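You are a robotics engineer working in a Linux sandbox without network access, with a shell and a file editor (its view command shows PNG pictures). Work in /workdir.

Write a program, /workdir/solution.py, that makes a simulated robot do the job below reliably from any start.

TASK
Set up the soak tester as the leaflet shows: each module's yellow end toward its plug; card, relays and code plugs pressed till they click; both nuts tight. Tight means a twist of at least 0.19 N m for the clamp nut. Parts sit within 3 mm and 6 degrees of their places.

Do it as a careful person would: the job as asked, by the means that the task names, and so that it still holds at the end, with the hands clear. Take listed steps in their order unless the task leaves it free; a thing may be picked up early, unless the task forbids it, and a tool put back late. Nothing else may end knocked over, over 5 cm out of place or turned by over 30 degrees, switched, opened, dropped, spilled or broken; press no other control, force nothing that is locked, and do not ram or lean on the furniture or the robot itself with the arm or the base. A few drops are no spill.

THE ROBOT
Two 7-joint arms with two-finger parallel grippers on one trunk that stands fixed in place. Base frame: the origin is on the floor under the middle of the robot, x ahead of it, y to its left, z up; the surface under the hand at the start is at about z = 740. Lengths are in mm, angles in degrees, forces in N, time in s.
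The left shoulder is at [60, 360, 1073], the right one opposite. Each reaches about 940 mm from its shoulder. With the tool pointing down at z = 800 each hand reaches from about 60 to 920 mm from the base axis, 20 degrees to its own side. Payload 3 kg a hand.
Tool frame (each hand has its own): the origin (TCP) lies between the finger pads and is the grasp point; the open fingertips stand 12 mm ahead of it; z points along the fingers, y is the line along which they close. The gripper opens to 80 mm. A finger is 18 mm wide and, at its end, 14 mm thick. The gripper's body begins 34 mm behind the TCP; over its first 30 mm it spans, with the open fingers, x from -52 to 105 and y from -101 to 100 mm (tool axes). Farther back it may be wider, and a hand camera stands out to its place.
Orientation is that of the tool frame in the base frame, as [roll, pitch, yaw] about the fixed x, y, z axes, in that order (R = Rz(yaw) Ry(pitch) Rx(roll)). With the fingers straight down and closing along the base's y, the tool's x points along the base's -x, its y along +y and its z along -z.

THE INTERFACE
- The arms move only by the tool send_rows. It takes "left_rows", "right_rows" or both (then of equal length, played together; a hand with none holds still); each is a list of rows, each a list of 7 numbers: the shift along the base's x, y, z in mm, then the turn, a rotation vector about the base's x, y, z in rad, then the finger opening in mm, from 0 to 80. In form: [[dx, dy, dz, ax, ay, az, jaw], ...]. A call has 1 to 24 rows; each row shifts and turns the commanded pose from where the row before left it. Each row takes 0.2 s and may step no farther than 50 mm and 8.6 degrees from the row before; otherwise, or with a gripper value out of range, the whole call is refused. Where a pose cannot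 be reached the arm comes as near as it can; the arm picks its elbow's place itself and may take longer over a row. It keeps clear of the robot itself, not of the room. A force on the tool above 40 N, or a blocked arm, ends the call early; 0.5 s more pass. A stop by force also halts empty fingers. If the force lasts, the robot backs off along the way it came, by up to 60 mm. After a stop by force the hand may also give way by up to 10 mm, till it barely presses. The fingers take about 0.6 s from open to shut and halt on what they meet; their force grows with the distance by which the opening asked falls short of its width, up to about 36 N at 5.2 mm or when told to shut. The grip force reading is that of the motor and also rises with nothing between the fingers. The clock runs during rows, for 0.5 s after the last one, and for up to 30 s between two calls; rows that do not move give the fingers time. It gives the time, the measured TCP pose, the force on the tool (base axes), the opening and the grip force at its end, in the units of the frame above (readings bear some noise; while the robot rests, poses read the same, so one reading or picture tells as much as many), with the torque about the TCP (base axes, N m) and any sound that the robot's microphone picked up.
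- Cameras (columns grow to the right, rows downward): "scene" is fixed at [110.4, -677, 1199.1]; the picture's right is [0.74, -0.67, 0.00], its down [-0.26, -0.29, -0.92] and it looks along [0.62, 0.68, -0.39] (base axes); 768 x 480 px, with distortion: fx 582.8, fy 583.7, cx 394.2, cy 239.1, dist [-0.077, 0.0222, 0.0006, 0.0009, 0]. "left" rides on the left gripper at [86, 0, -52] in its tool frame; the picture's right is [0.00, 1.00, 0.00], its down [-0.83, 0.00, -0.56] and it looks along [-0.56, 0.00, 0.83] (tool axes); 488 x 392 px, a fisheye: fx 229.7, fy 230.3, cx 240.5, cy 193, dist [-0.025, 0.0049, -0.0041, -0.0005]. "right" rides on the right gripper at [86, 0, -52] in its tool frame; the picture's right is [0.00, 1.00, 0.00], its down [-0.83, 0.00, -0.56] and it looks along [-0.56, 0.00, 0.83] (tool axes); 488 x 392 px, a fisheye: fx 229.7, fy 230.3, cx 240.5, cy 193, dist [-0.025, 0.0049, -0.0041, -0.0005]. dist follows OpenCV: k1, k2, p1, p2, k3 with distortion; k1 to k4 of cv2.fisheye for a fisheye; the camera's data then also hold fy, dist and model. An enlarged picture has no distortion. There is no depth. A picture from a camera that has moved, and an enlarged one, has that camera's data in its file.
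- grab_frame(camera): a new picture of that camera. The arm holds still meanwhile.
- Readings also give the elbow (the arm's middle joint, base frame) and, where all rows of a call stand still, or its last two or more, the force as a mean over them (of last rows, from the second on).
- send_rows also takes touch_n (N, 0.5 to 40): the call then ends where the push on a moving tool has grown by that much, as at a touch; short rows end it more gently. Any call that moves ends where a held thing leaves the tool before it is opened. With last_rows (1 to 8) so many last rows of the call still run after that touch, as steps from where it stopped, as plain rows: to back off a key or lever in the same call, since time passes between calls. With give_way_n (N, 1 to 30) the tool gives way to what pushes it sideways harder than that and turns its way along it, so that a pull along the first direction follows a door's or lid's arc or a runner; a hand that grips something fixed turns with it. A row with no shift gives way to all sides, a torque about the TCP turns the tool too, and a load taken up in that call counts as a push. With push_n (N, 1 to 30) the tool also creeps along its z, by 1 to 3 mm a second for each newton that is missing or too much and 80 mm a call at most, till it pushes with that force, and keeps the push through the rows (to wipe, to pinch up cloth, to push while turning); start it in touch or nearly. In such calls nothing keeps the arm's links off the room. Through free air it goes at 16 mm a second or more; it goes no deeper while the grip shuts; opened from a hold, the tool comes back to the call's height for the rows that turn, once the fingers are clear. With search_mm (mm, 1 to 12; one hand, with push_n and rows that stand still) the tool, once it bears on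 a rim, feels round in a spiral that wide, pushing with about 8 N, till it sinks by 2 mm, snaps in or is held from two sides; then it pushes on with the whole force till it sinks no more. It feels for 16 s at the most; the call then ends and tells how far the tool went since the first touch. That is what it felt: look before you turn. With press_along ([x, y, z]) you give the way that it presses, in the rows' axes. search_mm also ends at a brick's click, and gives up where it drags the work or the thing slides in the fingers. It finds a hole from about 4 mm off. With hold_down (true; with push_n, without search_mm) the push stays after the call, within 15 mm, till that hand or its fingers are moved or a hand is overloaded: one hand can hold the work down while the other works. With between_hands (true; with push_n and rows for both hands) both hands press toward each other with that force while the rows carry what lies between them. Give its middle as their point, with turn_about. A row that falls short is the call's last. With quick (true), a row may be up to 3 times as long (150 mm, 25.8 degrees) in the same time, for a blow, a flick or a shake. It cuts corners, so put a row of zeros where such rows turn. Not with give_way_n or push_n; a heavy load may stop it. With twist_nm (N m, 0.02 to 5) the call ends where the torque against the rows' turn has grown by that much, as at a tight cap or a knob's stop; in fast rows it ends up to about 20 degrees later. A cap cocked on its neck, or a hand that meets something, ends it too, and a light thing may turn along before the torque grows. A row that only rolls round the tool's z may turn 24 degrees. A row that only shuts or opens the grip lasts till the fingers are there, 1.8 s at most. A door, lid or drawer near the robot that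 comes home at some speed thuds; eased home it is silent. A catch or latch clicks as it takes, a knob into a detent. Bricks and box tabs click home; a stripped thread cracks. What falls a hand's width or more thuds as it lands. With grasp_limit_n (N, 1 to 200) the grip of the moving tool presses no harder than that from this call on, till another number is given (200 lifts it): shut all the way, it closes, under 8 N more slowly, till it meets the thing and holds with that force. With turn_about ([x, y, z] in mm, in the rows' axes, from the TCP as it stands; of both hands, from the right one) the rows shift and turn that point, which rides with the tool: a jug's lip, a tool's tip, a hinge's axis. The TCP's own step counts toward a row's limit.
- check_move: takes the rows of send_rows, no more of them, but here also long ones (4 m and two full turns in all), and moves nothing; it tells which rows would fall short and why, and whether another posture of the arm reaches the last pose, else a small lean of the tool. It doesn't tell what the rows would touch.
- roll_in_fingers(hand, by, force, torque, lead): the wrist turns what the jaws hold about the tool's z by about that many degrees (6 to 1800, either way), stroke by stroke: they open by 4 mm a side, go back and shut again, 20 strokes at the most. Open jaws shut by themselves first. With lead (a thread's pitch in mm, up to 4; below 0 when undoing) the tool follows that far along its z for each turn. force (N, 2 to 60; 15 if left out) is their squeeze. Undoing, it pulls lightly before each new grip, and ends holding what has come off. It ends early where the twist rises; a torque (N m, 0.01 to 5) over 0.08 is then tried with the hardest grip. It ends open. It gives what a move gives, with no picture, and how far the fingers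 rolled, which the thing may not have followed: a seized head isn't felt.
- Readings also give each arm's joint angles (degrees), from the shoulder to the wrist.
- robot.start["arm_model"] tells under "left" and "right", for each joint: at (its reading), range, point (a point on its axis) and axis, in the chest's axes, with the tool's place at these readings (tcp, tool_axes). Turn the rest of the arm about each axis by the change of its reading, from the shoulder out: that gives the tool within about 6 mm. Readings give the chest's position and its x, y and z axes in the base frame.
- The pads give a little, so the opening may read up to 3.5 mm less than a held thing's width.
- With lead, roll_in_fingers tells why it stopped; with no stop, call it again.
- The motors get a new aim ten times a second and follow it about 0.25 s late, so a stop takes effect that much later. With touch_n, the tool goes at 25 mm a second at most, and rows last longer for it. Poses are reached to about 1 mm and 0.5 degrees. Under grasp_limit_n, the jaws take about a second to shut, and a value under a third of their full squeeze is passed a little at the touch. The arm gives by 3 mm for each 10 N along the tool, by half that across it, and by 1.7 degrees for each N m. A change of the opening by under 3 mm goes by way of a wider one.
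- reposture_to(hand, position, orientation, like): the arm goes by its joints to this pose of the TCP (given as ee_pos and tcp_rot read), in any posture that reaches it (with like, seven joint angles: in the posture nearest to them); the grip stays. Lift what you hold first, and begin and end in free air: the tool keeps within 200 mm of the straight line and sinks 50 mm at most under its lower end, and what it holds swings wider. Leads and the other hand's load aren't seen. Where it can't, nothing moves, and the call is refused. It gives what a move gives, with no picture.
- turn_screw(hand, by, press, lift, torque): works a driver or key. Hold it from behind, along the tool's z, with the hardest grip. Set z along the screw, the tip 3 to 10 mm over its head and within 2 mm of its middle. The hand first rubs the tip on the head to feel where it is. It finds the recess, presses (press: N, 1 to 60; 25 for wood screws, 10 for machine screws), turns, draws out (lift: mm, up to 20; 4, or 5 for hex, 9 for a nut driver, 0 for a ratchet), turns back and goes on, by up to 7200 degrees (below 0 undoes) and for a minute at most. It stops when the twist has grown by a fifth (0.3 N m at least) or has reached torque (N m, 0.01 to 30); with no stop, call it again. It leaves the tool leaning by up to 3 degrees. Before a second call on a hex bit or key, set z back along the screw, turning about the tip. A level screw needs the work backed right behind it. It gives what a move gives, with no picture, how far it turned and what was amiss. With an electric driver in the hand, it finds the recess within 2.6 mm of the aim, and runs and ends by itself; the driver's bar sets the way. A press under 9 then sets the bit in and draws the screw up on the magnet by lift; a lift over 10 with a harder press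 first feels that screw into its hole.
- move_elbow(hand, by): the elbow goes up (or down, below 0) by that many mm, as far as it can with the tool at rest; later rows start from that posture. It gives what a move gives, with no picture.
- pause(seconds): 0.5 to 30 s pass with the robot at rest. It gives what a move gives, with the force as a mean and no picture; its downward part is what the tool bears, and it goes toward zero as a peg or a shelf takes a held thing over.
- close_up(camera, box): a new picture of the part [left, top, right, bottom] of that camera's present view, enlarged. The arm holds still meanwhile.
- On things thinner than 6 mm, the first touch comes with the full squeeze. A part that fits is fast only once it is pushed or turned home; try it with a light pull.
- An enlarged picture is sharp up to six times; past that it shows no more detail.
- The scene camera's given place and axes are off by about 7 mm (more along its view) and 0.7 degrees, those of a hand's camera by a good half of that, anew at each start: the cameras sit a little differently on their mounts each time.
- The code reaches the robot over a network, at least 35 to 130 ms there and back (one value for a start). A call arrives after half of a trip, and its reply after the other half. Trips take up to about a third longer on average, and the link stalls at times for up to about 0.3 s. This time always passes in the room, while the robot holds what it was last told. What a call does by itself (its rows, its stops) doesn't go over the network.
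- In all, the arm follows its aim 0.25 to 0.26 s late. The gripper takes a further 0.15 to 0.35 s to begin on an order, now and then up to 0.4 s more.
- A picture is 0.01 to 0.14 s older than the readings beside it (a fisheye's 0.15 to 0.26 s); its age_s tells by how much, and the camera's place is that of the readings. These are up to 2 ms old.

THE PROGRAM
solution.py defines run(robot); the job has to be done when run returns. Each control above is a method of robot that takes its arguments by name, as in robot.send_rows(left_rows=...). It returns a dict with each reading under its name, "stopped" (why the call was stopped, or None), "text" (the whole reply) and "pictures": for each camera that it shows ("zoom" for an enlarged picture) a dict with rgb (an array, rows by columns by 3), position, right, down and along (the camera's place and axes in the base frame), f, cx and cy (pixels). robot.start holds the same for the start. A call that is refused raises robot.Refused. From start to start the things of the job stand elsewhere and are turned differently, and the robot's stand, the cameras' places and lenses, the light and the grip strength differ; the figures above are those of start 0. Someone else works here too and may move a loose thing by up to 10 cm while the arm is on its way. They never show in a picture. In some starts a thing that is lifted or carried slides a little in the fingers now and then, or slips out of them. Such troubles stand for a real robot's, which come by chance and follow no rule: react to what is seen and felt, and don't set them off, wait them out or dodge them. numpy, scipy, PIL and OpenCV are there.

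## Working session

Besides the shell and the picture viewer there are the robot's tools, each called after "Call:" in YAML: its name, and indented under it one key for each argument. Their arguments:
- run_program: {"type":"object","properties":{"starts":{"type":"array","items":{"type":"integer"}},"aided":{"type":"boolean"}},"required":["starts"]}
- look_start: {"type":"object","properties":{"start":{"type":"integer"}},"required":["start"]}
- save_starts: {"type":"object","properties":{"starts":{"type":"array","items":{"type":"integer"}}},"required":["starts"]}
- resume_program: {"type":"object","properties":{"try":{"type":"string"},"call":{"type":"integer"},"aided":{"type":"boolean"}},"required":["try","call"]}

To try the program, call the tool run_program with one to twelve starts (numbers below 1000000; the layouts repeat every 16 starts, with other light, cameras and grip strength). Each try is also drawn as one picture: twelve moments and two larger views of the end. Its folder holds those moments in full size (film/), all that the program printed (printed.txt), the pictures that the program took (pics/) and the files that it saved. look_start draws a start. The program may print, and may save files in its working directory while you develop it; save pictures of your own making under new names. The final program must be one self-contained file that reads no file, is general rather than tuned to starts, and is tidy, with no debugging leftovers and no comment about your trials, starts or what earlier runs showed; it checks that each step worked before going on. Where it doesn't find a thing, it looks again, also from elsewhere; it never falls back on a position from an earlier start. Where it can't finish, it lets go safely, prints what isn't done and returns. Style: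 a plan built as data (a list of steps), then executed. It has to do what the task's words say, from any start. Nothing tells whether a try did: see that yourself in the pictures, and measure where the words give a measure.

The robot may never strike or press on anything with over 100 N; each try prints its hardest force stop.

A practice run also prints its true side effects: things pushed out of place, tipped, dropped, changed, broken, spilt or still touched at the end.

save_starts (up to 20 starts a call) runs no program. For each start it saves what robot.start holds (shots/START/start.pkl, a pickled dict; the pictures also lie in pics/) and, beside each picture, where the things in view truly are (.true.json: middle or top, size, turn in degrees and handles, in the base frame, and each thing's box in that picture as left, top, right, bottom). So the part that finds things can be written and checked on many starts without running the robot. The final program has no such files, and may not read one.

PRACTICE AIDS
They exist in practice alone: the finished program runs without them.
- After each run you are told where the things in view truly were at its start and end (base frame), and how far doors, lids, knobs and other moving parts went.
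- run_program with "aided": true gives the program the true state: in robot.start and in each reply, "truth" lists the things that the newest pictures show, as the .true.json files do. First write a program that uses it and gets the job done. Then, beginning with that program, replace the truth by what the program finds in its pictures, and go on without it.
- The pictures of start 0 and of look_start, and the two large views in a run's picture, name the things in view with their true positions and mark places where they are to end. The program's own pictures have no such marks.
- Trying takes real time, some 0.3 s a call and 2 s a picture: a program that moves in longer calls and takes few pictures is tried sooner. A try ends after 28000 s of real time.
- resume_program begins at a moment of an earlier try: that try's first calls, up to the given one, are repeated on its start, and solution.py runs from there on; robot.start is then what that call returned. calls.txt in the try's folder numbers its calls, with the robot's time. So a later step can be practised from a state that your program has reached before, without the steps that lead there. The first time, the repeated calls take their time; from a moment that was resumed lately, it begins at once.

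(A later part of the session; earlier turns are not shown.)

Call:
run_program:
  starts: [0,2,3,4,6,8,10,12]
  aided: true

```text
start 0: the program ran to its end; ended at 1121 s after 647 calls; force stops 0; side effects: none; picture: runs/017_start0/film.png
truly, at the start (base frame, mm): test socket middle [614.0, 19.0, 745.0], turned -75.0 degrees; test socket middle [685.0, 115.0, 745.0], turned -122.0 degrees; test socket middle [823.0, 154.0, 745.0], turned -64.0 degrees; test socket middle [688.0, 200.0, 745.0], turned -62.0 degrees; reference module middle [620.0, 279.0, 744.0], turned -121.0 degrees; reference module middle [790.0, 374.0, 744.0], turned -111.0 degrees; reference module middle [740.0, 274.0, 744.0], turned -57.0 degrees; reference module middle [683.0, 350.0, 744.0], turned -99.0 degrees; clamp bar middle [913.0, 123.0, 757.0], turned -82.0 degrees; logger card middle [903.0, -392.0, 769.0], turned -111.0 degrees; relay middle [743.0, -256.0, 750.0], turned -107.0 degrees; relay middle [792.0, -270.0, 750.0], turned -82.0 degrees; relay middle [671.0, -253.0, 750.0], turned -86.0 degrees; relay middle [835.0, -330.0, 750.0], turned -73.0 degrees; code plug middle [597.0, -299.0, 748.0], turned -85.0 degrees; code plug middle [645.0, -131.0, 748.0], turned -115.0 degrees
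truly, at the end (base frame, mm): test socket middle [780.0, -26.0, 759.0], turned -90.0 degrees; test socket middle [687.0, 102.0, 745.0], turned -118.0 degrees; test socket middle [823.0, 154.0, 745.0], turned -64.0 degrees; test socket middle [689.0, 27.0, 745.0], turned -76.0 degrees; reference module middle [620.0, 279.0, 744.0], turned -121.0 degrees; reference module middle [790.0, 374.0, 744.0], turned -111.0 degrees; reference module middle [740.0, 274.0, 744.0], turned -57.0 degrees; reference module middle [682.0, 65.0, 744.0], turned -95.0 degrees; clamp bar middle [726.0, -52.0, 771.0], turned -89.0 degrees; logger card middle [882.0, -58.0, 750.0], turned -88.0 degrees; relay middle [774.0, -57.0, 764.0], turned 36.0 degrees; relay middle [820.0, -122.0, 764.0], turned -90.0 degrees; relay middle [672.0, -34.0, 750.0], turned -89.0 degrees; relay middle [824.0, -49.0, 765.0], turned 91.0 degrees; code plug middle [674.0, -125.0, 748.0], turned -88.0 degrees; code plug middle [738.0, -26.0, 763.0], turned -90.0 degrees

start 2: the program ran to its end; ended at 1177 s after 644 calls; force stops 0; side effects: none; picture: runs/017_start2/film.png
truly, at the start (base frame, mm): test socket middle [697.0, 113.0, 745.0], turned -55.0 degrees; test socket middle [709.0, 214.0, 745.0], turned -101.0 degrees; test socket middle [808.0, 155.0, 745.0], turned -81.0 degrees; test socket middle [774.0, 226.0, 745.0], turned -84.0 degrees; reference module middle [614.0, 199.0, 744.0], turned -80.0 degrees; reference module middle [709.0, 285.0, 744.0], turned -70.0 degrees; reference module middle [833.0, 229.0, 744.0], turned -61.0 degrees; reference module middle [837.0, 350.0, 744.0], turned -131.0 degrees; clamp bar middle [906.0, 214.0, 757.0],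 turned -82.0 degrees; logger card middle [859.0, -392.0, 769.0], turned -61.0 degrees; relay middle [688.0, -146.0, 750.0], turned -90.0 degrees; relay middle [698.0, -206.0, 750.0], turned -83.0 degrees; relay middle [679.0, -377.0, 750.0], turned -80.0 degrees; relay middle [765.0, -454.0, 750.0], turned -70.0 degrees; code plug middle [630.0, -299.0, 748.0], turned -83.0 degrees; code plug middle [750.0, -204.0, 748.0], turned -86.0 degrees
truly, at the end (base frame, mm): test socket middle [739.0, 67.0, 759.0], turned -32.0 degrees; test socket middle [780.0, 22.0, 759.0], turned -89.0 degrees; test socket middle [780.0, -123.0, 759.0], turned -90.0 degrees; test socket middle [780.0, -75.0, 759.0], turned -90.0 degrees; reference module middle [780.0, 22.0, 766.0], turned -90.0 degrees; reference module middle [689.0, -87.0, 744.0], turned -87.0 degrees; reference module middle [779.0, -75.0, 766.0], turned -90.0 degrees; reference module middle [837.0, 350.0, 744.0], turned -131.0 degrees; clamp bar middle [696.0, -51.0, 757.0], turned -90.0 degrees; logger card middle [832.0, -363.0, 757.0], turned -87.0 degrees; relay middle [782.0, -28.0, 764.0], turned -90.0 degrees; relay middle [820.0, -26.0, 764.0], turned -90.0 degrees; relay middle [681.0, -338.0, 750.0], turned -80.0 degrees; relay middle [820.0, -122.0, 764.0], turned -90.0 degrees; code plug middle [630.0, -299.0, 748.0], turned -83.0 degrees; code plug middle [738.0, -102.0, 760.0], turned 126.0 degrees

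start 3: the program ran to its end; ended at 1148 s after 669 calls; force stops 0; side effects: none; picture: runs/017_start3/film.png
truly, at the start (base frame, mm): test socket middle [596.0, 94.0, 745.0], turned -82.0 degrees; test socket middle [658.0, 230.0, 745.0], turned -75.0 degrees; test socket middle [687.0, 74.0, 745.0], turned -87.0 degrees; test socket middle [810.0, 133.0, 745.0], turned -112.0 degrees; reference module middle [766.0, 215.0, 744.0], turned -132.0 degrees; reference module middle [680.0, 356.0, 744.0], turned -99.0 degrees; reference module middle [837.0, 237.0, 744.0], turned -64.0 degrees; reference module middle [837.0, 320.0, 744.0], turned -108.0 degrees; clamp bar middle [887.0, 270.0, 757.0], turned -93.0 degrees; logger card middle [835.0, -347.0, 769.0], turned -79.0 degrees; relay middle [672.0, -217.0, 750.0], turned -112.0 degrees; relay middle [771.0, -225.0, 750.0], turned -59.0 degrees; relay middle [771.0, -348.0, 750.0], turned -121.0 degrees; relay middle [685.0, -454.0, 750.0], turned -71.0 degrees; code plug middle [628.0, -230.0, 748.0], turned -59.0 degrees; code plug middle [689.0, -146.0, 748.0], turned -58.0 degrees
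truly, at the end (base frame, mm): test socket middle [780.0, 22.0, 759.0], turned -90.0 degrees; test socket middle [695.0, -124.0, 760.0], turned -96.0 degrees; test socket middle [689.0, -90.0, 752.0], turned -114.0 degrees; test socket middle [810.0, 133.0, 745.0], turned -112.0 degrees; reference module middle [766.0, 215.0, 744.0], turned -132.0 degrees; reference module middle [780.0, 22.0, 766.0], turned -90.0 degrees; reference module middle [629.0, -16.0, 744.0], turned -90.0 degrees; reference module middle [838.0, 318.0, 744.0], turned -108.0 degrees; clamp bar middle [591.0, -40.0, 757.0], turned 90.0 degrees; logger card middle [868.0, -115.0, 755.0], turned -80.0 degrees; relay middle [820.0, 22.0, 764.0], turned -90.0 degrees; relay middle [820.0, -122.0, 764.0], turned -90.0 degrees; relay middle [820.0, -74.0, 764.0], turned -90.0 degrees; relay middle [820.0, -26.0, 764.0], turned -90.0 degrees; code plug middle [738.0, 22.0, 763.0], turned -90.0 degrees; code plug middle [689.0, -146.0, 748.0], turned -58.0 degrees

start 4: the program ran to its end; ended at 1239 s after 713 calls; force stops 0; side effects: none; picture: runs/017_start4/film.png
truly, at the start (base frame, mm): test socket middle [641.0, 74.0, 745.0], turned -114.0 degrees; test socket middle [712.0, 169.0, 745.0], turned -62.0 degrees; test socket middle [790.0, 162.0, 745.0], turned -122.0 degrees; test socket middle [785.0, 226.0, 745.0], turned -99.0 degrees; reference module middle [664.0, 245.0, 744.0], turned -99.0 degrees; reference module middle [719.0, 319.0, 744.0], turned -76.0 degrees; reference module middle [714.0, 250.0, 744.0], turned -107.0 degrees; reference module middle [787.0, 328.0, 744.0], turned -119.0 degrees; clamp bar middle [868.0, 230.0, 757.0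], turned -94.0 degrees; logger card middle [918.0, -387.0, 769.0], turned -54.0 degrees; relay middle [688.0, -146.0, 750.0], turned -96.0 degrees; relay middle [662.0, -246.0, 750.0], turned -120.0 degrees; relay middle [743.0, -250.0, 750.0], turned -104.0 degrees; relay middle [676.0, -408.0, 750.0], turned -92.0 degrees; code plug middle [711.0, -343.0, 748.0], turned -97.0 degrees; code plug middle [644.0, -176.0, 748.0], turned -109.0 degrees
truly, at the end (base frame, mm): test socket middle [642.0, 15.0, 745.0], turned -107.0 degrees; test socket middle [710.0, 130.0, 745.0], turned -64.0 degrees; test socket middle [780.0, -123.0, 759.0], turned -90.0 degrees; test socket middle [780.0, 22.0, 759.0], turned -90.0 degrees; reference module middle [697.0, 36.0, 744.0], turned -61.0 degrees; reference module middle [719.0, 319.0, 744.0], turned -76.0 degrees; reference module middle [715.0, 250.0, 744.0], turned -107.0 degrees; reference module middle [787.0, 328.0, 744.0], turned -119.0 degrees; clamp bar middle [613.0, 225.0, 743.0], turned 176.0 degrees; logger card middle [878.0, -250.0, 743.0], turned -80.0 degrees; relay middle [808.0, -76.0, 764.0], turned -85.0 degrees; relay middle [706.0, -122.0, 750.0], turned -101.0 degrees; relay middle [743.0, -250.0, 750.0], turned -104.0 degrees; relay middle [689.0, -27.0, 750.0], turned -92.0 degrees; code plug middle [728.0, -86.0, 761.0], turned 92.0 degrees; code plug middle [645.0, -92.0, 748.0], turned -104.0 degrees

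start 6: the program ran to its end; ended at 1104 s after 636 calls; force stops 0; side effects: none; picture: runs/017_start6/film.png
truly, at the start (base frame, mm): test socket middle [612.0, 106.0, 745.0], turned -71.0 degrees; test socket middle [679.0, 198.0, 745.0], turned -116.0 degrees; test socket middle [777.0, 115.0, 745.0], turned -117.0 degrees; test socket middle [753.0, 226.0, 745.0], turned -92.0 degrees; reference module middle [620.0, 195.0, 744.0], turned -122.0 degrees; reference module middle [729.0, 355.0, 744.0], turned -48.0 degrees; reference module middle [786.0, 300.0, 744.0], turned -90.0 degrees; reference module middle [801.0, 384.0, 744.0], turned -89.0 degrees; clamp bar middle [857.0, 255.0, 757.0], turned -86.0 degrees; logger card middle [890.0, -380.0, 769.0], turned -117.0 degrees; relay middle [776.0, -205.0, 750.0], turned -88.0 degrees; relay middle [739.0, -280.0, 750.0], turned -90.0 degrees; relay middle [808.0, -363.0, 750.0], turned -62.0 degrees; relay middle [831.0, -458.0, 750.0], turned -106.0 degrees; code plug middle [708.0, -365.0, 748.0], turned -71.0 degrees; code plug middle [629.0, -144.0, 748.0], turned -84.0 degrees
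truly, at the end (base frame, mm): test socket middle [683.0, 6.0, 745.0], turned -89.0 degrees; test socket middle [780.0, -122.0, 759.0], turned -90.0 degrees; test socket middle [777.0, 115.0, 745.0], turned -117.0 degrees; test socket middle [780.0, -75.0, 759.0], turned -90.0 degrees; reference module middle [779.0, -123.0, 766.0], turned -90.0 degrees; reference module middle [729.0, 355.0, 744.0], turned -48.0 degrees; reference module middle [786.0, 300.0, 744.0], turned -90.0 degrees; reference module middle [801.0, 384.0, 744.0], turned -89.0 degrees; clamp bar middle [616.0, 149.0, 757.0], turned -90.0 degrees; logger card middle [872.0, -156.0, 752.0], turned -91.0 degrees; relay middle [776.0, -205.0, 750.0], turned -88.0 degrees; relay middle [740.0, -281.0, 750.0], turned -90.0 degrees; relay middle [797.0, -210.0, 751.0], turned -121.0 degrees; relay middle [821.0, -53.0, 765.0], turned 106.0 degrees; code plug middle [709.0, -334.0, 748.0], turned -73.0 degrees; code plug middle [707.0, -43.0, 746.0], turned -90.0 degrees

start 8: the program ran to its end; ended at 1298 s after 711 calls; force stops 0; side effects: none; picture: runs/017_start8/film.png
truly, at the start (base frame, mm): test socket middle [628.0, 89.0, 745.0], turned -84.0 degrees; test socket middle [688.0, 207.0, 745.0], turned -76.0 degrees; test socket middle [783.0, 136.0, 745.0], turned -109.0 degrees; test socket middle [778.0, 191.0, 745.0], turned -93.0 degrees; reference module middle [623.0, 265.0, 744.0], turned -74.0 degrees; reference module middle [732.0, 345.0, 744.0], turned -117.0 degrees; reference module middle [784.0, 246.0, 744.0], turned -100.0 degrees; reference module middle [705.0, 285.0, 744.0], turned -90.0 degrees; clamp bar middle [874.0, 197.0, 757.0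], turned -81.0 degrees; logger card middle [891.0, -382.0, 769.0], turned -58.0 degrees; relay middle [641.0, -149.0, 750.0], turned -51.0 degrees; relay middle [772.0, -258.0, 750.0], turned -73.0 degrees; relay middle [661.0, -239.0, 750.0], turned -95.0 degrees; relay middle [768.0, -388.0, 750.0], turned -112.0 degrees; code plug middle [675.0, -371.0, 748.0], turned -78.0 degrees; code plug middle [651.0, -204.0, 748.0], turned -101.0 degrees
truly, at the end (base frame, mm): test socket middle [780.0, 22.0, 759.0], turned -90.0 degrees; test socket middle [780.0, -26.0, 759.0], turned 90.0 degrees; test socket middle [780.0, -74.0, 759.0], turned -90.0 degrees; test socket middle [780.0, -122.0, 759.0], turned -90.0 degrees; reference module middle [780.0, -122.0, 766.0], turned -90.0 degrees; reference module middle [731.0, 10.0, 758.0], turned -124.0 degrees; reference module middle [779.0, -27.0, 766.0], turned -90.0 degrees; reference module middle [780.0, 22.0, 766.0], turned -90.0 degrees; clamp bar middle [630.0, -9.0, 757.0], turned -90.0 degrees; logger card middle [841.0, -232.0, 757.0], turned -45.0 degrees; relay middle [820.0, 22.0, 764.0], turned -90.0 degrees; relay middle [815.0, -26.0, 770.0], turned -90.0 degrees; relay middle [700.0, -130.0, 747.0], turned 0.0 degrees; relay middle [820.0, -74.0, 764.0], turned -90.0 degrees; code plug middle [691.0, -283.0, 748.0], turned -80.0 degrees; code plug middle [738.0, -26.0, 763.0], turned -90.0 degrees

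start 10: the program ran to its end; ended at 1169 s after 626 calls; force stops 1, the hardest at 40 N; side effects: none; picture: runs/017_start10/film.png
truly, at the start (base frame, mm): test socket middle [626.0, 106.0, 745.0], turned -67.0 degrees; test socket middle [709.0, 209.0, 745.0], turned -106.0 degrees; test socket middle [672.0, 30.0, 745.0], turned -106.0 degrees; test socket middle [783.0, 131.0, 745.0], turned -114.0 degrees; reference module middle [767.0, 242.0, 744.0], turned -85.0 degrees; reference module middle [635.0, 205.0, 744.0], turned -71.0 degrees; reference module middle [770.0, 290.0, 744.0], turned -113.0 degrees; reference module middle [817.0, 230.0, 744.0], turned -80.0 degrees; clamp bar middle [937.0, 234.0, 757.0], turned -120.0 degrees; logger card middle [875.0, -412.0, 769.0], turned -79.0 degrees; relay middle [704.0, -150.0, 750.0], turned -110.0 degrees; relay middle [809.0, -236.0, 750.0], turned -105.0 degrees; relay middle [753.0, -353.0, 750.0], turned -100.0 degrees; relay middle [782.0, -449.0, 750.0], turned -86.0 degrees; code plug middle [601.0, -264.0, 748.0], turned -106.0 degrees; code plug middle [615.0, -142.0, 748.0], turned -51.0 degrees
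truly, at the end (base frame, mm): test socket middle [672.0, -72.0, 745.0], turned 33.0 degrees; test socket middle [780.0, 22.0, 759.0], turned -90.0 degrees; test socket middle [780.0, -26.0, 759.0], turned -90.0 degrees; test socket middle [780.0, -122.0, 759.0], turned -90.0 degrees; reference module middle [779.0, -71.0, 758.0], turned -90.0 degrees; reference module middle [781.0, 22.0, 766.0], turned -90.0 degrees; reference module middle [775.0, 55.0, 761.0], turned -164.0 degrees; reference module middle [700.0, 62.0, 747.0], turned 151.0 degrees; clamp bar middle [609.0, 111.0, 757.0], turned 90.0 degrees; logger card middle [859.0, -256.0, 752.0], turned -40.0 degrees; relay middle [704.0, -150.0, 750.0], turned -110.0 degrees; relay middle [809.0, -236.0, 750.0], turned -105.0 degrees; relay middle [744.0, -143.0, 764.0], turned -103.0 degrees; relay middle [844.0, -204.0, 751.0], turned -157.0 degrees; code plug middle [657.0, -147.0, 748.0], turned -99.0 degrees; code plug middle [738.0, -26.0, 763.0], turned -90.0 degrees

start 12: the program ran to its end; ended at 1342 s after 655 calls; force stops 0; side effects: none; picture: runs/017_start12/film.png
truly, at the start (base frame, mm): test socket middle [642.0, 60.0, 745.0], turned -75.0 degrees; test socket middle [622.0, 219.0, 745.0], turned -84.0 degrees; test socket middle [735.0, 120.0, 745.0], turned -126.0 degrees; test socket middle [797.0, 194.0, 745.0], turned -48.0 degrees; reference module middle [625.0, 305.0, 744.0], turned -62.0 degrees; reference module middle [718.0, 218.0, 744.0], turned -57.0 degrees; reference module middle [715.0, 265.0, 744.0], turned -70.0 degrees; reference module middle [832.0, 342.0, 744.0], turned -90.0 degrees; clamp bar middle [895.0, 166.0, 757.0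], turned -82.0 degrees; logger card middle [855.0, -356.0, 769.0], turned -81.0 degrees; relay middle [697.0, -126.0, 750.0], turned -104.0 degrees; relay middle [804.0, -210.0, 750.0], turned -98.0 degrees; relay middle [754.0, -266.0, 750.0], turned -77.0 degrees; relay middle [665.0, -379.0, 750.0], turned -95.0 degrees; code plug middle [760.0, -383.0, 748.0], turned -121.0 degrees; code plug middle [652.0, -216.0, 748.0], turned -76.0 degrees
truly, at the end (base frame, mm): test socket middle [780.0, -26.0, 759.0], turned -90.0 degrees; test socket middle [780.0, 22.0, 759.0], turned -90.0 degrees; test socket middle [780.0, -122.0, 759.0], turned -90.0 degrees; test socket middle [780.0, -75.0, 759.0], turned -90.0 degrees; reference module middle [625.0, 305.0, 744.0], turned -62.0 degrees; reference module middle [703.0, -35.0, 753.0], turned -126.0 degrees; reference module middle [780.0, -26.0, 766.0], turned -90.0 degrees; reference module middle [781.0, 22.0, 766.0], turned -90.0 degrees; clamp bar middle [788.0, -50.0, 771.0], turned -90.0 degrees; logger card middle [848.0, -57.0, 783.0], turned -89.0 degrees; relay middle [820.0, 22.0, 764.0], turned -90.0 degrees; relay middle [820.0, -122.0, 764.0], turned -90.0 degrees; relay middle [755.0, -241.0, 750.0], turned -78.0 degrees; relay middle [667.0, -101.0, 750.0], turned -93.0 degrees; code plug middle [738.0, 22.0, 763.0], turned -90.0 degrees; code plug middle [738.0, -26.0, 763.0], turned -90.0 degrees
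```

```bash
cd /workdir; grep -hE 'DROP|!!|caught|twist|roll' runs/017_*/log.txt | sed 's/  */ /g' | cut -c1-150 | sort -s -k1,3
```

```text
 caught 6.71 [0.06 0.03] [ 2.2 -1.8 3.6] None
 roll 0.91 the twist at the wrist rose to the torque asked for 87.0 3 38.8 
 roll 1.21 None 890.0 6 38.8 
 roll 4.11 None 940.0 6 38.8 
 twist 0.28 [-0.04 0.04 -0.05] stopped in row 6 (right hand): the torque grew by the amount asked; the commanded pose is -0.11 26.2 
 twist 0.34 [-0.03 0.02 0. ] None 0.19 26.2 
!! clamp bar the right arm was stopped: out of reach
!! clamp bar the right arm was stopped: out of reach
!! left nut the right arm was stopped: out of reach
!! left nut the right arm was stopped: out of reach
!! module 1 the left arm was stopped: out of reach
!! module 2 the left arm was stopped: out of reach
!! module 2 the module is not where it was
!! module 3 the module does not lie right
!! module 4 'NoneType' object has no attribute 'arm'
!! module 4 the left arm was stopped: out of reach
!! red plug 'NoneType' object has no attribute 'arm'
!! relay 1 the right arm was stopped: stopped in row 14 (right hand): the held thing left the tool; the commanded pose is now the measured one
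!! relay 1 the left arm was stopped: out of reach
!! relay 2 'NoneType' object has no attribute 'arm'
!! relay 3 the right arm was stopped: out of reach
!! right nut the right arm was stopped: out of reach
!! socket 1 the socket is not where it was
!! socket 2 the socket is not where it was
!! socket 4 the left arm was stopped: out of reach
!! white plug the right arm was stopped: stopped in row 21 (right hand): the held thing left the tool; the commanded pose is now the measured one
DROP blue plug [-47.72 -77.69 14.47] not seen
DROP blue plug [ -57.67 -157.93 28.2 ] not seen
DROP blue plug [-144.47 -165.71 11.76] not seen
DROP blue plug [ 1.92 -188.94 22.24] not seen
DROP blue plug [-84.81 -90.16 22.2 ] not seen
DROP blue plug [ -41.99 -262.01 12.45] not seen
DROP blue plug [ -40.78 -100.63 13.61] not seen
DROP blue plug [-106.2 -30.98 12.74] not seen
DROP card [ 65.65 -192.01 15.19] -> [ 78.86 -206.19 -1.48] yaw -40.0 tilt 86 [737.0, 767.0]
DROP card [ 65.93 -31.03 16.65] -> [67.61 -6.91 29.55] yaw -89.0 tilt 10 [756.0, 811.0]
DROP card [ 65.4 -307.71 13.93] -> [ 52.66 -312.97 3.02] yaw -87.0 tilt 85 [751.0, 762.0]
DROP card [ 63.97 -55.61 16.85] -> [ 87.32 -64.11 1.17] yaw -80.0 tilt 113 [740.0, 769.0]
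DROP card [ 64.86 -190.85 15.07] -> [ 98.9 -199.58 -10.56] yaw -80.0 tilt 85 [737.0, 748.0]
DROP card [ 78.8 -98.1 14.98] -> [ 92.3 -105.17 -2.14] yaw -91.0 tilt 61 [737.0, 766.0]
DROP card [ 65.56 -165.48 15.3 ] -> [ 61.04 -181.08 3.33] yaw -45.0 tilt 85 [752.0, 763.0]
DROP card [67.54 -9.24 16.82] -> [102.4 -7.08 -3.81] yaw -88.0 tilt 106 [740.0, 760.0]
DROP clamp bar [-40.61 0.01 44.56] -> [-53.61 -1.25 17.18] yaw -89.0 tilt 0 [754.0, 788.0]
DROP clamp bar [-80.99 0.02 39.06] -> [-83.69 -1.13 3.33] yaw -90.0 tilt 0 [740.0, 774.0]
DROP clamp bar [-188.4 -0.1 30.1] -> [-189.74 10.66 3.46] yaw 90.0 tilt 0 [740.0, 774.0]
DROP clamp bar [-179.85 286.51 22.89] -> [-167.17 275.41 -10.1 ] yaw 176.0 tilt 7 [709.0, 777.0]
DROP clamp bar [-170.04 183.8 10.2 ] -> [-164.6 199.37 4.1 ] yaw -90.0 tilt 0 [740.0, 774.0]
DROP module [ 0. -24. 47.46] -> [ -0.76 -20.71 4.95] yaw -90.0 tilt 0 [754.0, 763.0]
DROP module [ 55.83 360.66 52.2 ] -> [ 56.33 368.2 -8.47] yaw -108.0 tilt 0 [740.0, 749.0]
DROP module [-1.69 79.06 52.2 ] -> [ -4.8 105.29 7.88] yaw -164.0 tilt 90 [754.0, 769.0]
DROP module [-130.57 18.67 12.97] -> [-151.77 34.69 -9.58] yaw -90.0 tilt 0 [740.0, 749.0]
DROP module [-46.29 -48.83 16.84] -> [-90.65 -37.12 -9.7 ] yaw -87.0 tilt 180 [740.0, 749.0]
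DROP module [-47.31 32.49 17.4 ] -> [-49.61 60.03 5.42] yaw -124.0 tilt 0 [754.0, 763.0]
DROP module [-63.53 -15.24 17.57] -> [-76.95 14.82 -0.41] yaw -126.0 tilt 90 [740.0, 766.0]
DROP module [-85.87 118.71 10.2 ] -> [-79.81 112.26 -6.07] yaw 151.0 tilt 90 [740.0, 755.0]
DROP module [-88.22 72.02 15.66] -> [-83.12 86.43 -8.9 ] yaw -61.0 tilt 180 [740.0, 749.0]
DROP module [-97.2 103. 14.18] -> [-98.61 115.37 -9. ] yaw -95.0 tilt 0 [740.0, 749.0]
DROP nut [ -9.08 -240.76 10.2 ] not seen
DROP nut [ -68.61 -122. 43.47] not seen
DROP nut [ 8. -171.36 43.88] not seen
DROP nut [ 8. -130.29 48.98] not seen
DROP nut [-141.37 -161.84 10.2 ] not seen
DROP nut [-170. -26.36 16.2 ] not seen
DROP nut [-186.72 -127.8 18.88] not seen
DROP nut [-190. -159.62 16.2 ] not seen
DROP nut [-190.89 10.87 22.73] not seen
DROP nut [-20.56 121.99 46.52] not seen
DROP nut [-80.95 122. 39.06] not seen
DROP red plug [-37.71 -44.35 16.2 ] -> [-41.63 -52.08 6.27] yaw 126.0 tilt 90 [754.0, 766.0]
DROP red plug [-135.87 -6.81 11.99] -> [-134.23 -41.76 -5.76] yaw -104.0 tilt 0 [740.0, 757.0]
DROP red plug [-47.6 17.95 14.47] -> [-73.52 7.42 -7.05] yaw -90.0 tilt 90 [740.0, 752.0]
DROP relay [ 25.99 -123.45 46.2 ] -> [ 63.83 -154.2 -2.48] yaw -157.0 tilt 90 [740.0, 762.0]
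DROP relay [ -25.13 -163.39 22.2 ] -> [ -25.17 -191.04 -3.35] yaw -78.0 tilt 0 [740.0, 760.0]
DROP relay [ -99.93 -252.46 28.2 ] -> [ -98.37 -288.14 -3.92] yaw -80.0 tilt 0 [740.0, 760.0]
DROP relay [ 32.24 -24. 14.57] -> [ 28.75 -25.61 10.27] yaw -85.0 tilt 66 [754.0, 775.0]
DROP relay [ 31.02 -137.19 28.36] -> [ 17.35 -159.24 -3.03] yaw -121.0 tilt 90 [740.0, 762.0]
DROP relay [ -40.63 -229.66 28.2 ] -> [ -39.59 -230.29 -3.94] yaw -90.0 tilt 0 [740.0, 760.0]
DROP relay [-108.26 39.45 12.18] -> [-107.63 16.69 -3.82] yaw -89.0 tilt 0 [740.0, 760.0]
DROP relay [-113.87 -29.6 28.2 ] -> [-113.34 -51.15 -3.38] yaw -93.0 tilt 0 [740.0, 760.0]
DROP relay [-15.55 -28.04 28.6 ] -> [-5.6 -6.2 10.18] yaw 36.0 tilt 0 [754.0, 774.0]
DROP relay [-27.46 -72.02 22.2 ] -> [-36.19 -93.25 10.59] yaw -103.0 tilt 0 [754.0, 774.0]
DROP relay [-29.2 -71.95 28.2 ] -> [-80.08 -79.22 -6.48] yaw 0.0 tilt 90 [740.0, 754.0]
DROP relay [-48.73 -71.99 22.2 ] -> [-73.21 -71.71 -3.72] yaw -101.0 tilt 0 [740.0, 760.0]
DROP relay [-73.66 23.98 16.2 ] -> [-90.28 23.28 -3.8 ] yaw -92.0 tilt 0 [740.0, 760.0]
DROP relay [21.13 47.99 22.2 ] -> [ 2.25 22.55 11.18] yaw -90.0 tilt 0 [754.0, 774.0]
DROP relay [39.98 16.69 14.44] -> [41.22 -2.21 10.94] yaw 106.0 tilt 90 [754.0, 776.0]
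DROP relay [40. 24. 33.45] -> [34.84 24.89 16.44] yaw -90.0 tilt 33 [757.0, 782.0]
DROP relay [41.54 -6.75 14.24] -> [44.39 1.86 11.19] yaw 91.0 tilt 90 [754.0, 776.0]
DROP socket [ -7.82 -24.01 15. ] -> [-92.78 152.71 -8.81] yaw -118.0 tilt 0 [740.0, 751.0]
DROP socket [-139.49 48.15 12.1 ] -> [-137.31 65.24 -8.85] yaw -107.0 tilt 0 [740.0, 751.0]
DROP socket [-25.83 80.6 23.21] -> [-30.79 92.53 15.22] yaw 25.0 tilt 19 [754.0, 782.0]
DROP socket [-46.57 -24.01 13.95] -> [-77.71 -21.25 0.34] yaw -92.0 tilt 23 [740.0, 769.0]
DROP socket [-68.48 165.32 16.2 ] -> [-69.41 180.29 -8.94] yaw -64.0 tilt 0 [740.0, 751.0]
DROP socket [-77.56 -72.01 12.91] -> [-85.66 -73.25 6.34] yaw -96.0 tilt 19 [746.0, 774.0]
DROP socket [-84.57 73.36 12.9 ] -> [-91.52 77.38 -7.99] yaw -76.0 tilt 0 [740.0, 751.0]
DROP socket [-87.2 53.28 12.7 ] -> [-96.86 56.66 -8.86] yaw -89.0 tilt 0 [740.0, 751.0]
DROP socket [-95.47 -23.36 13.62] -> [-108.25 -22.29 -8.38] yaw 33.0 tilt 0 [740.0, 751.0]
DROP white plug [-66.54 -23.93 14.04] not seen
DROP white plug [-110.77 -222.62 12.02] not seen
DROP white plug [ -50.21 -134.68 22.2 ] not seen
DROP white plug [-156.61 -179.58 23.05] not seen
DROP white plug [-128.12 -275.92 10.98] not seen
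DROP white plug [ -35.93 -335.77 10.88] not seen
DROP yellow plug [-98.94 -58.16 12.88] -> [-105.53 -74.3 -5.82] yaw -88.0 tilt 0 [740.0, 757.0]
DROP yellow plug [-115.59 -81.3 12.29] -> [-123.2 -97.3 -5.34] yaw -99.0 tilt 0 [740.0, 757.0]
DROP yellow plug [-54.16 -98.51 12.59] -> [-51.24 -35.68 7.26] yaw 92.0 tilt 90 [754.0, 769.0]
DROP yellow plug [ -67.3 -259.37 10.85] -> [ -70.55 -283.32 -5.9 ] yaw -73.0 tilt 0 [740.0, 757.0]
DROP yellow plug [ -88.05 -217.64 22.2 ] -> [ -88.92 -232.23 -5.54] yaw -80.0 tilt 0 [740.0, 757.0]
```

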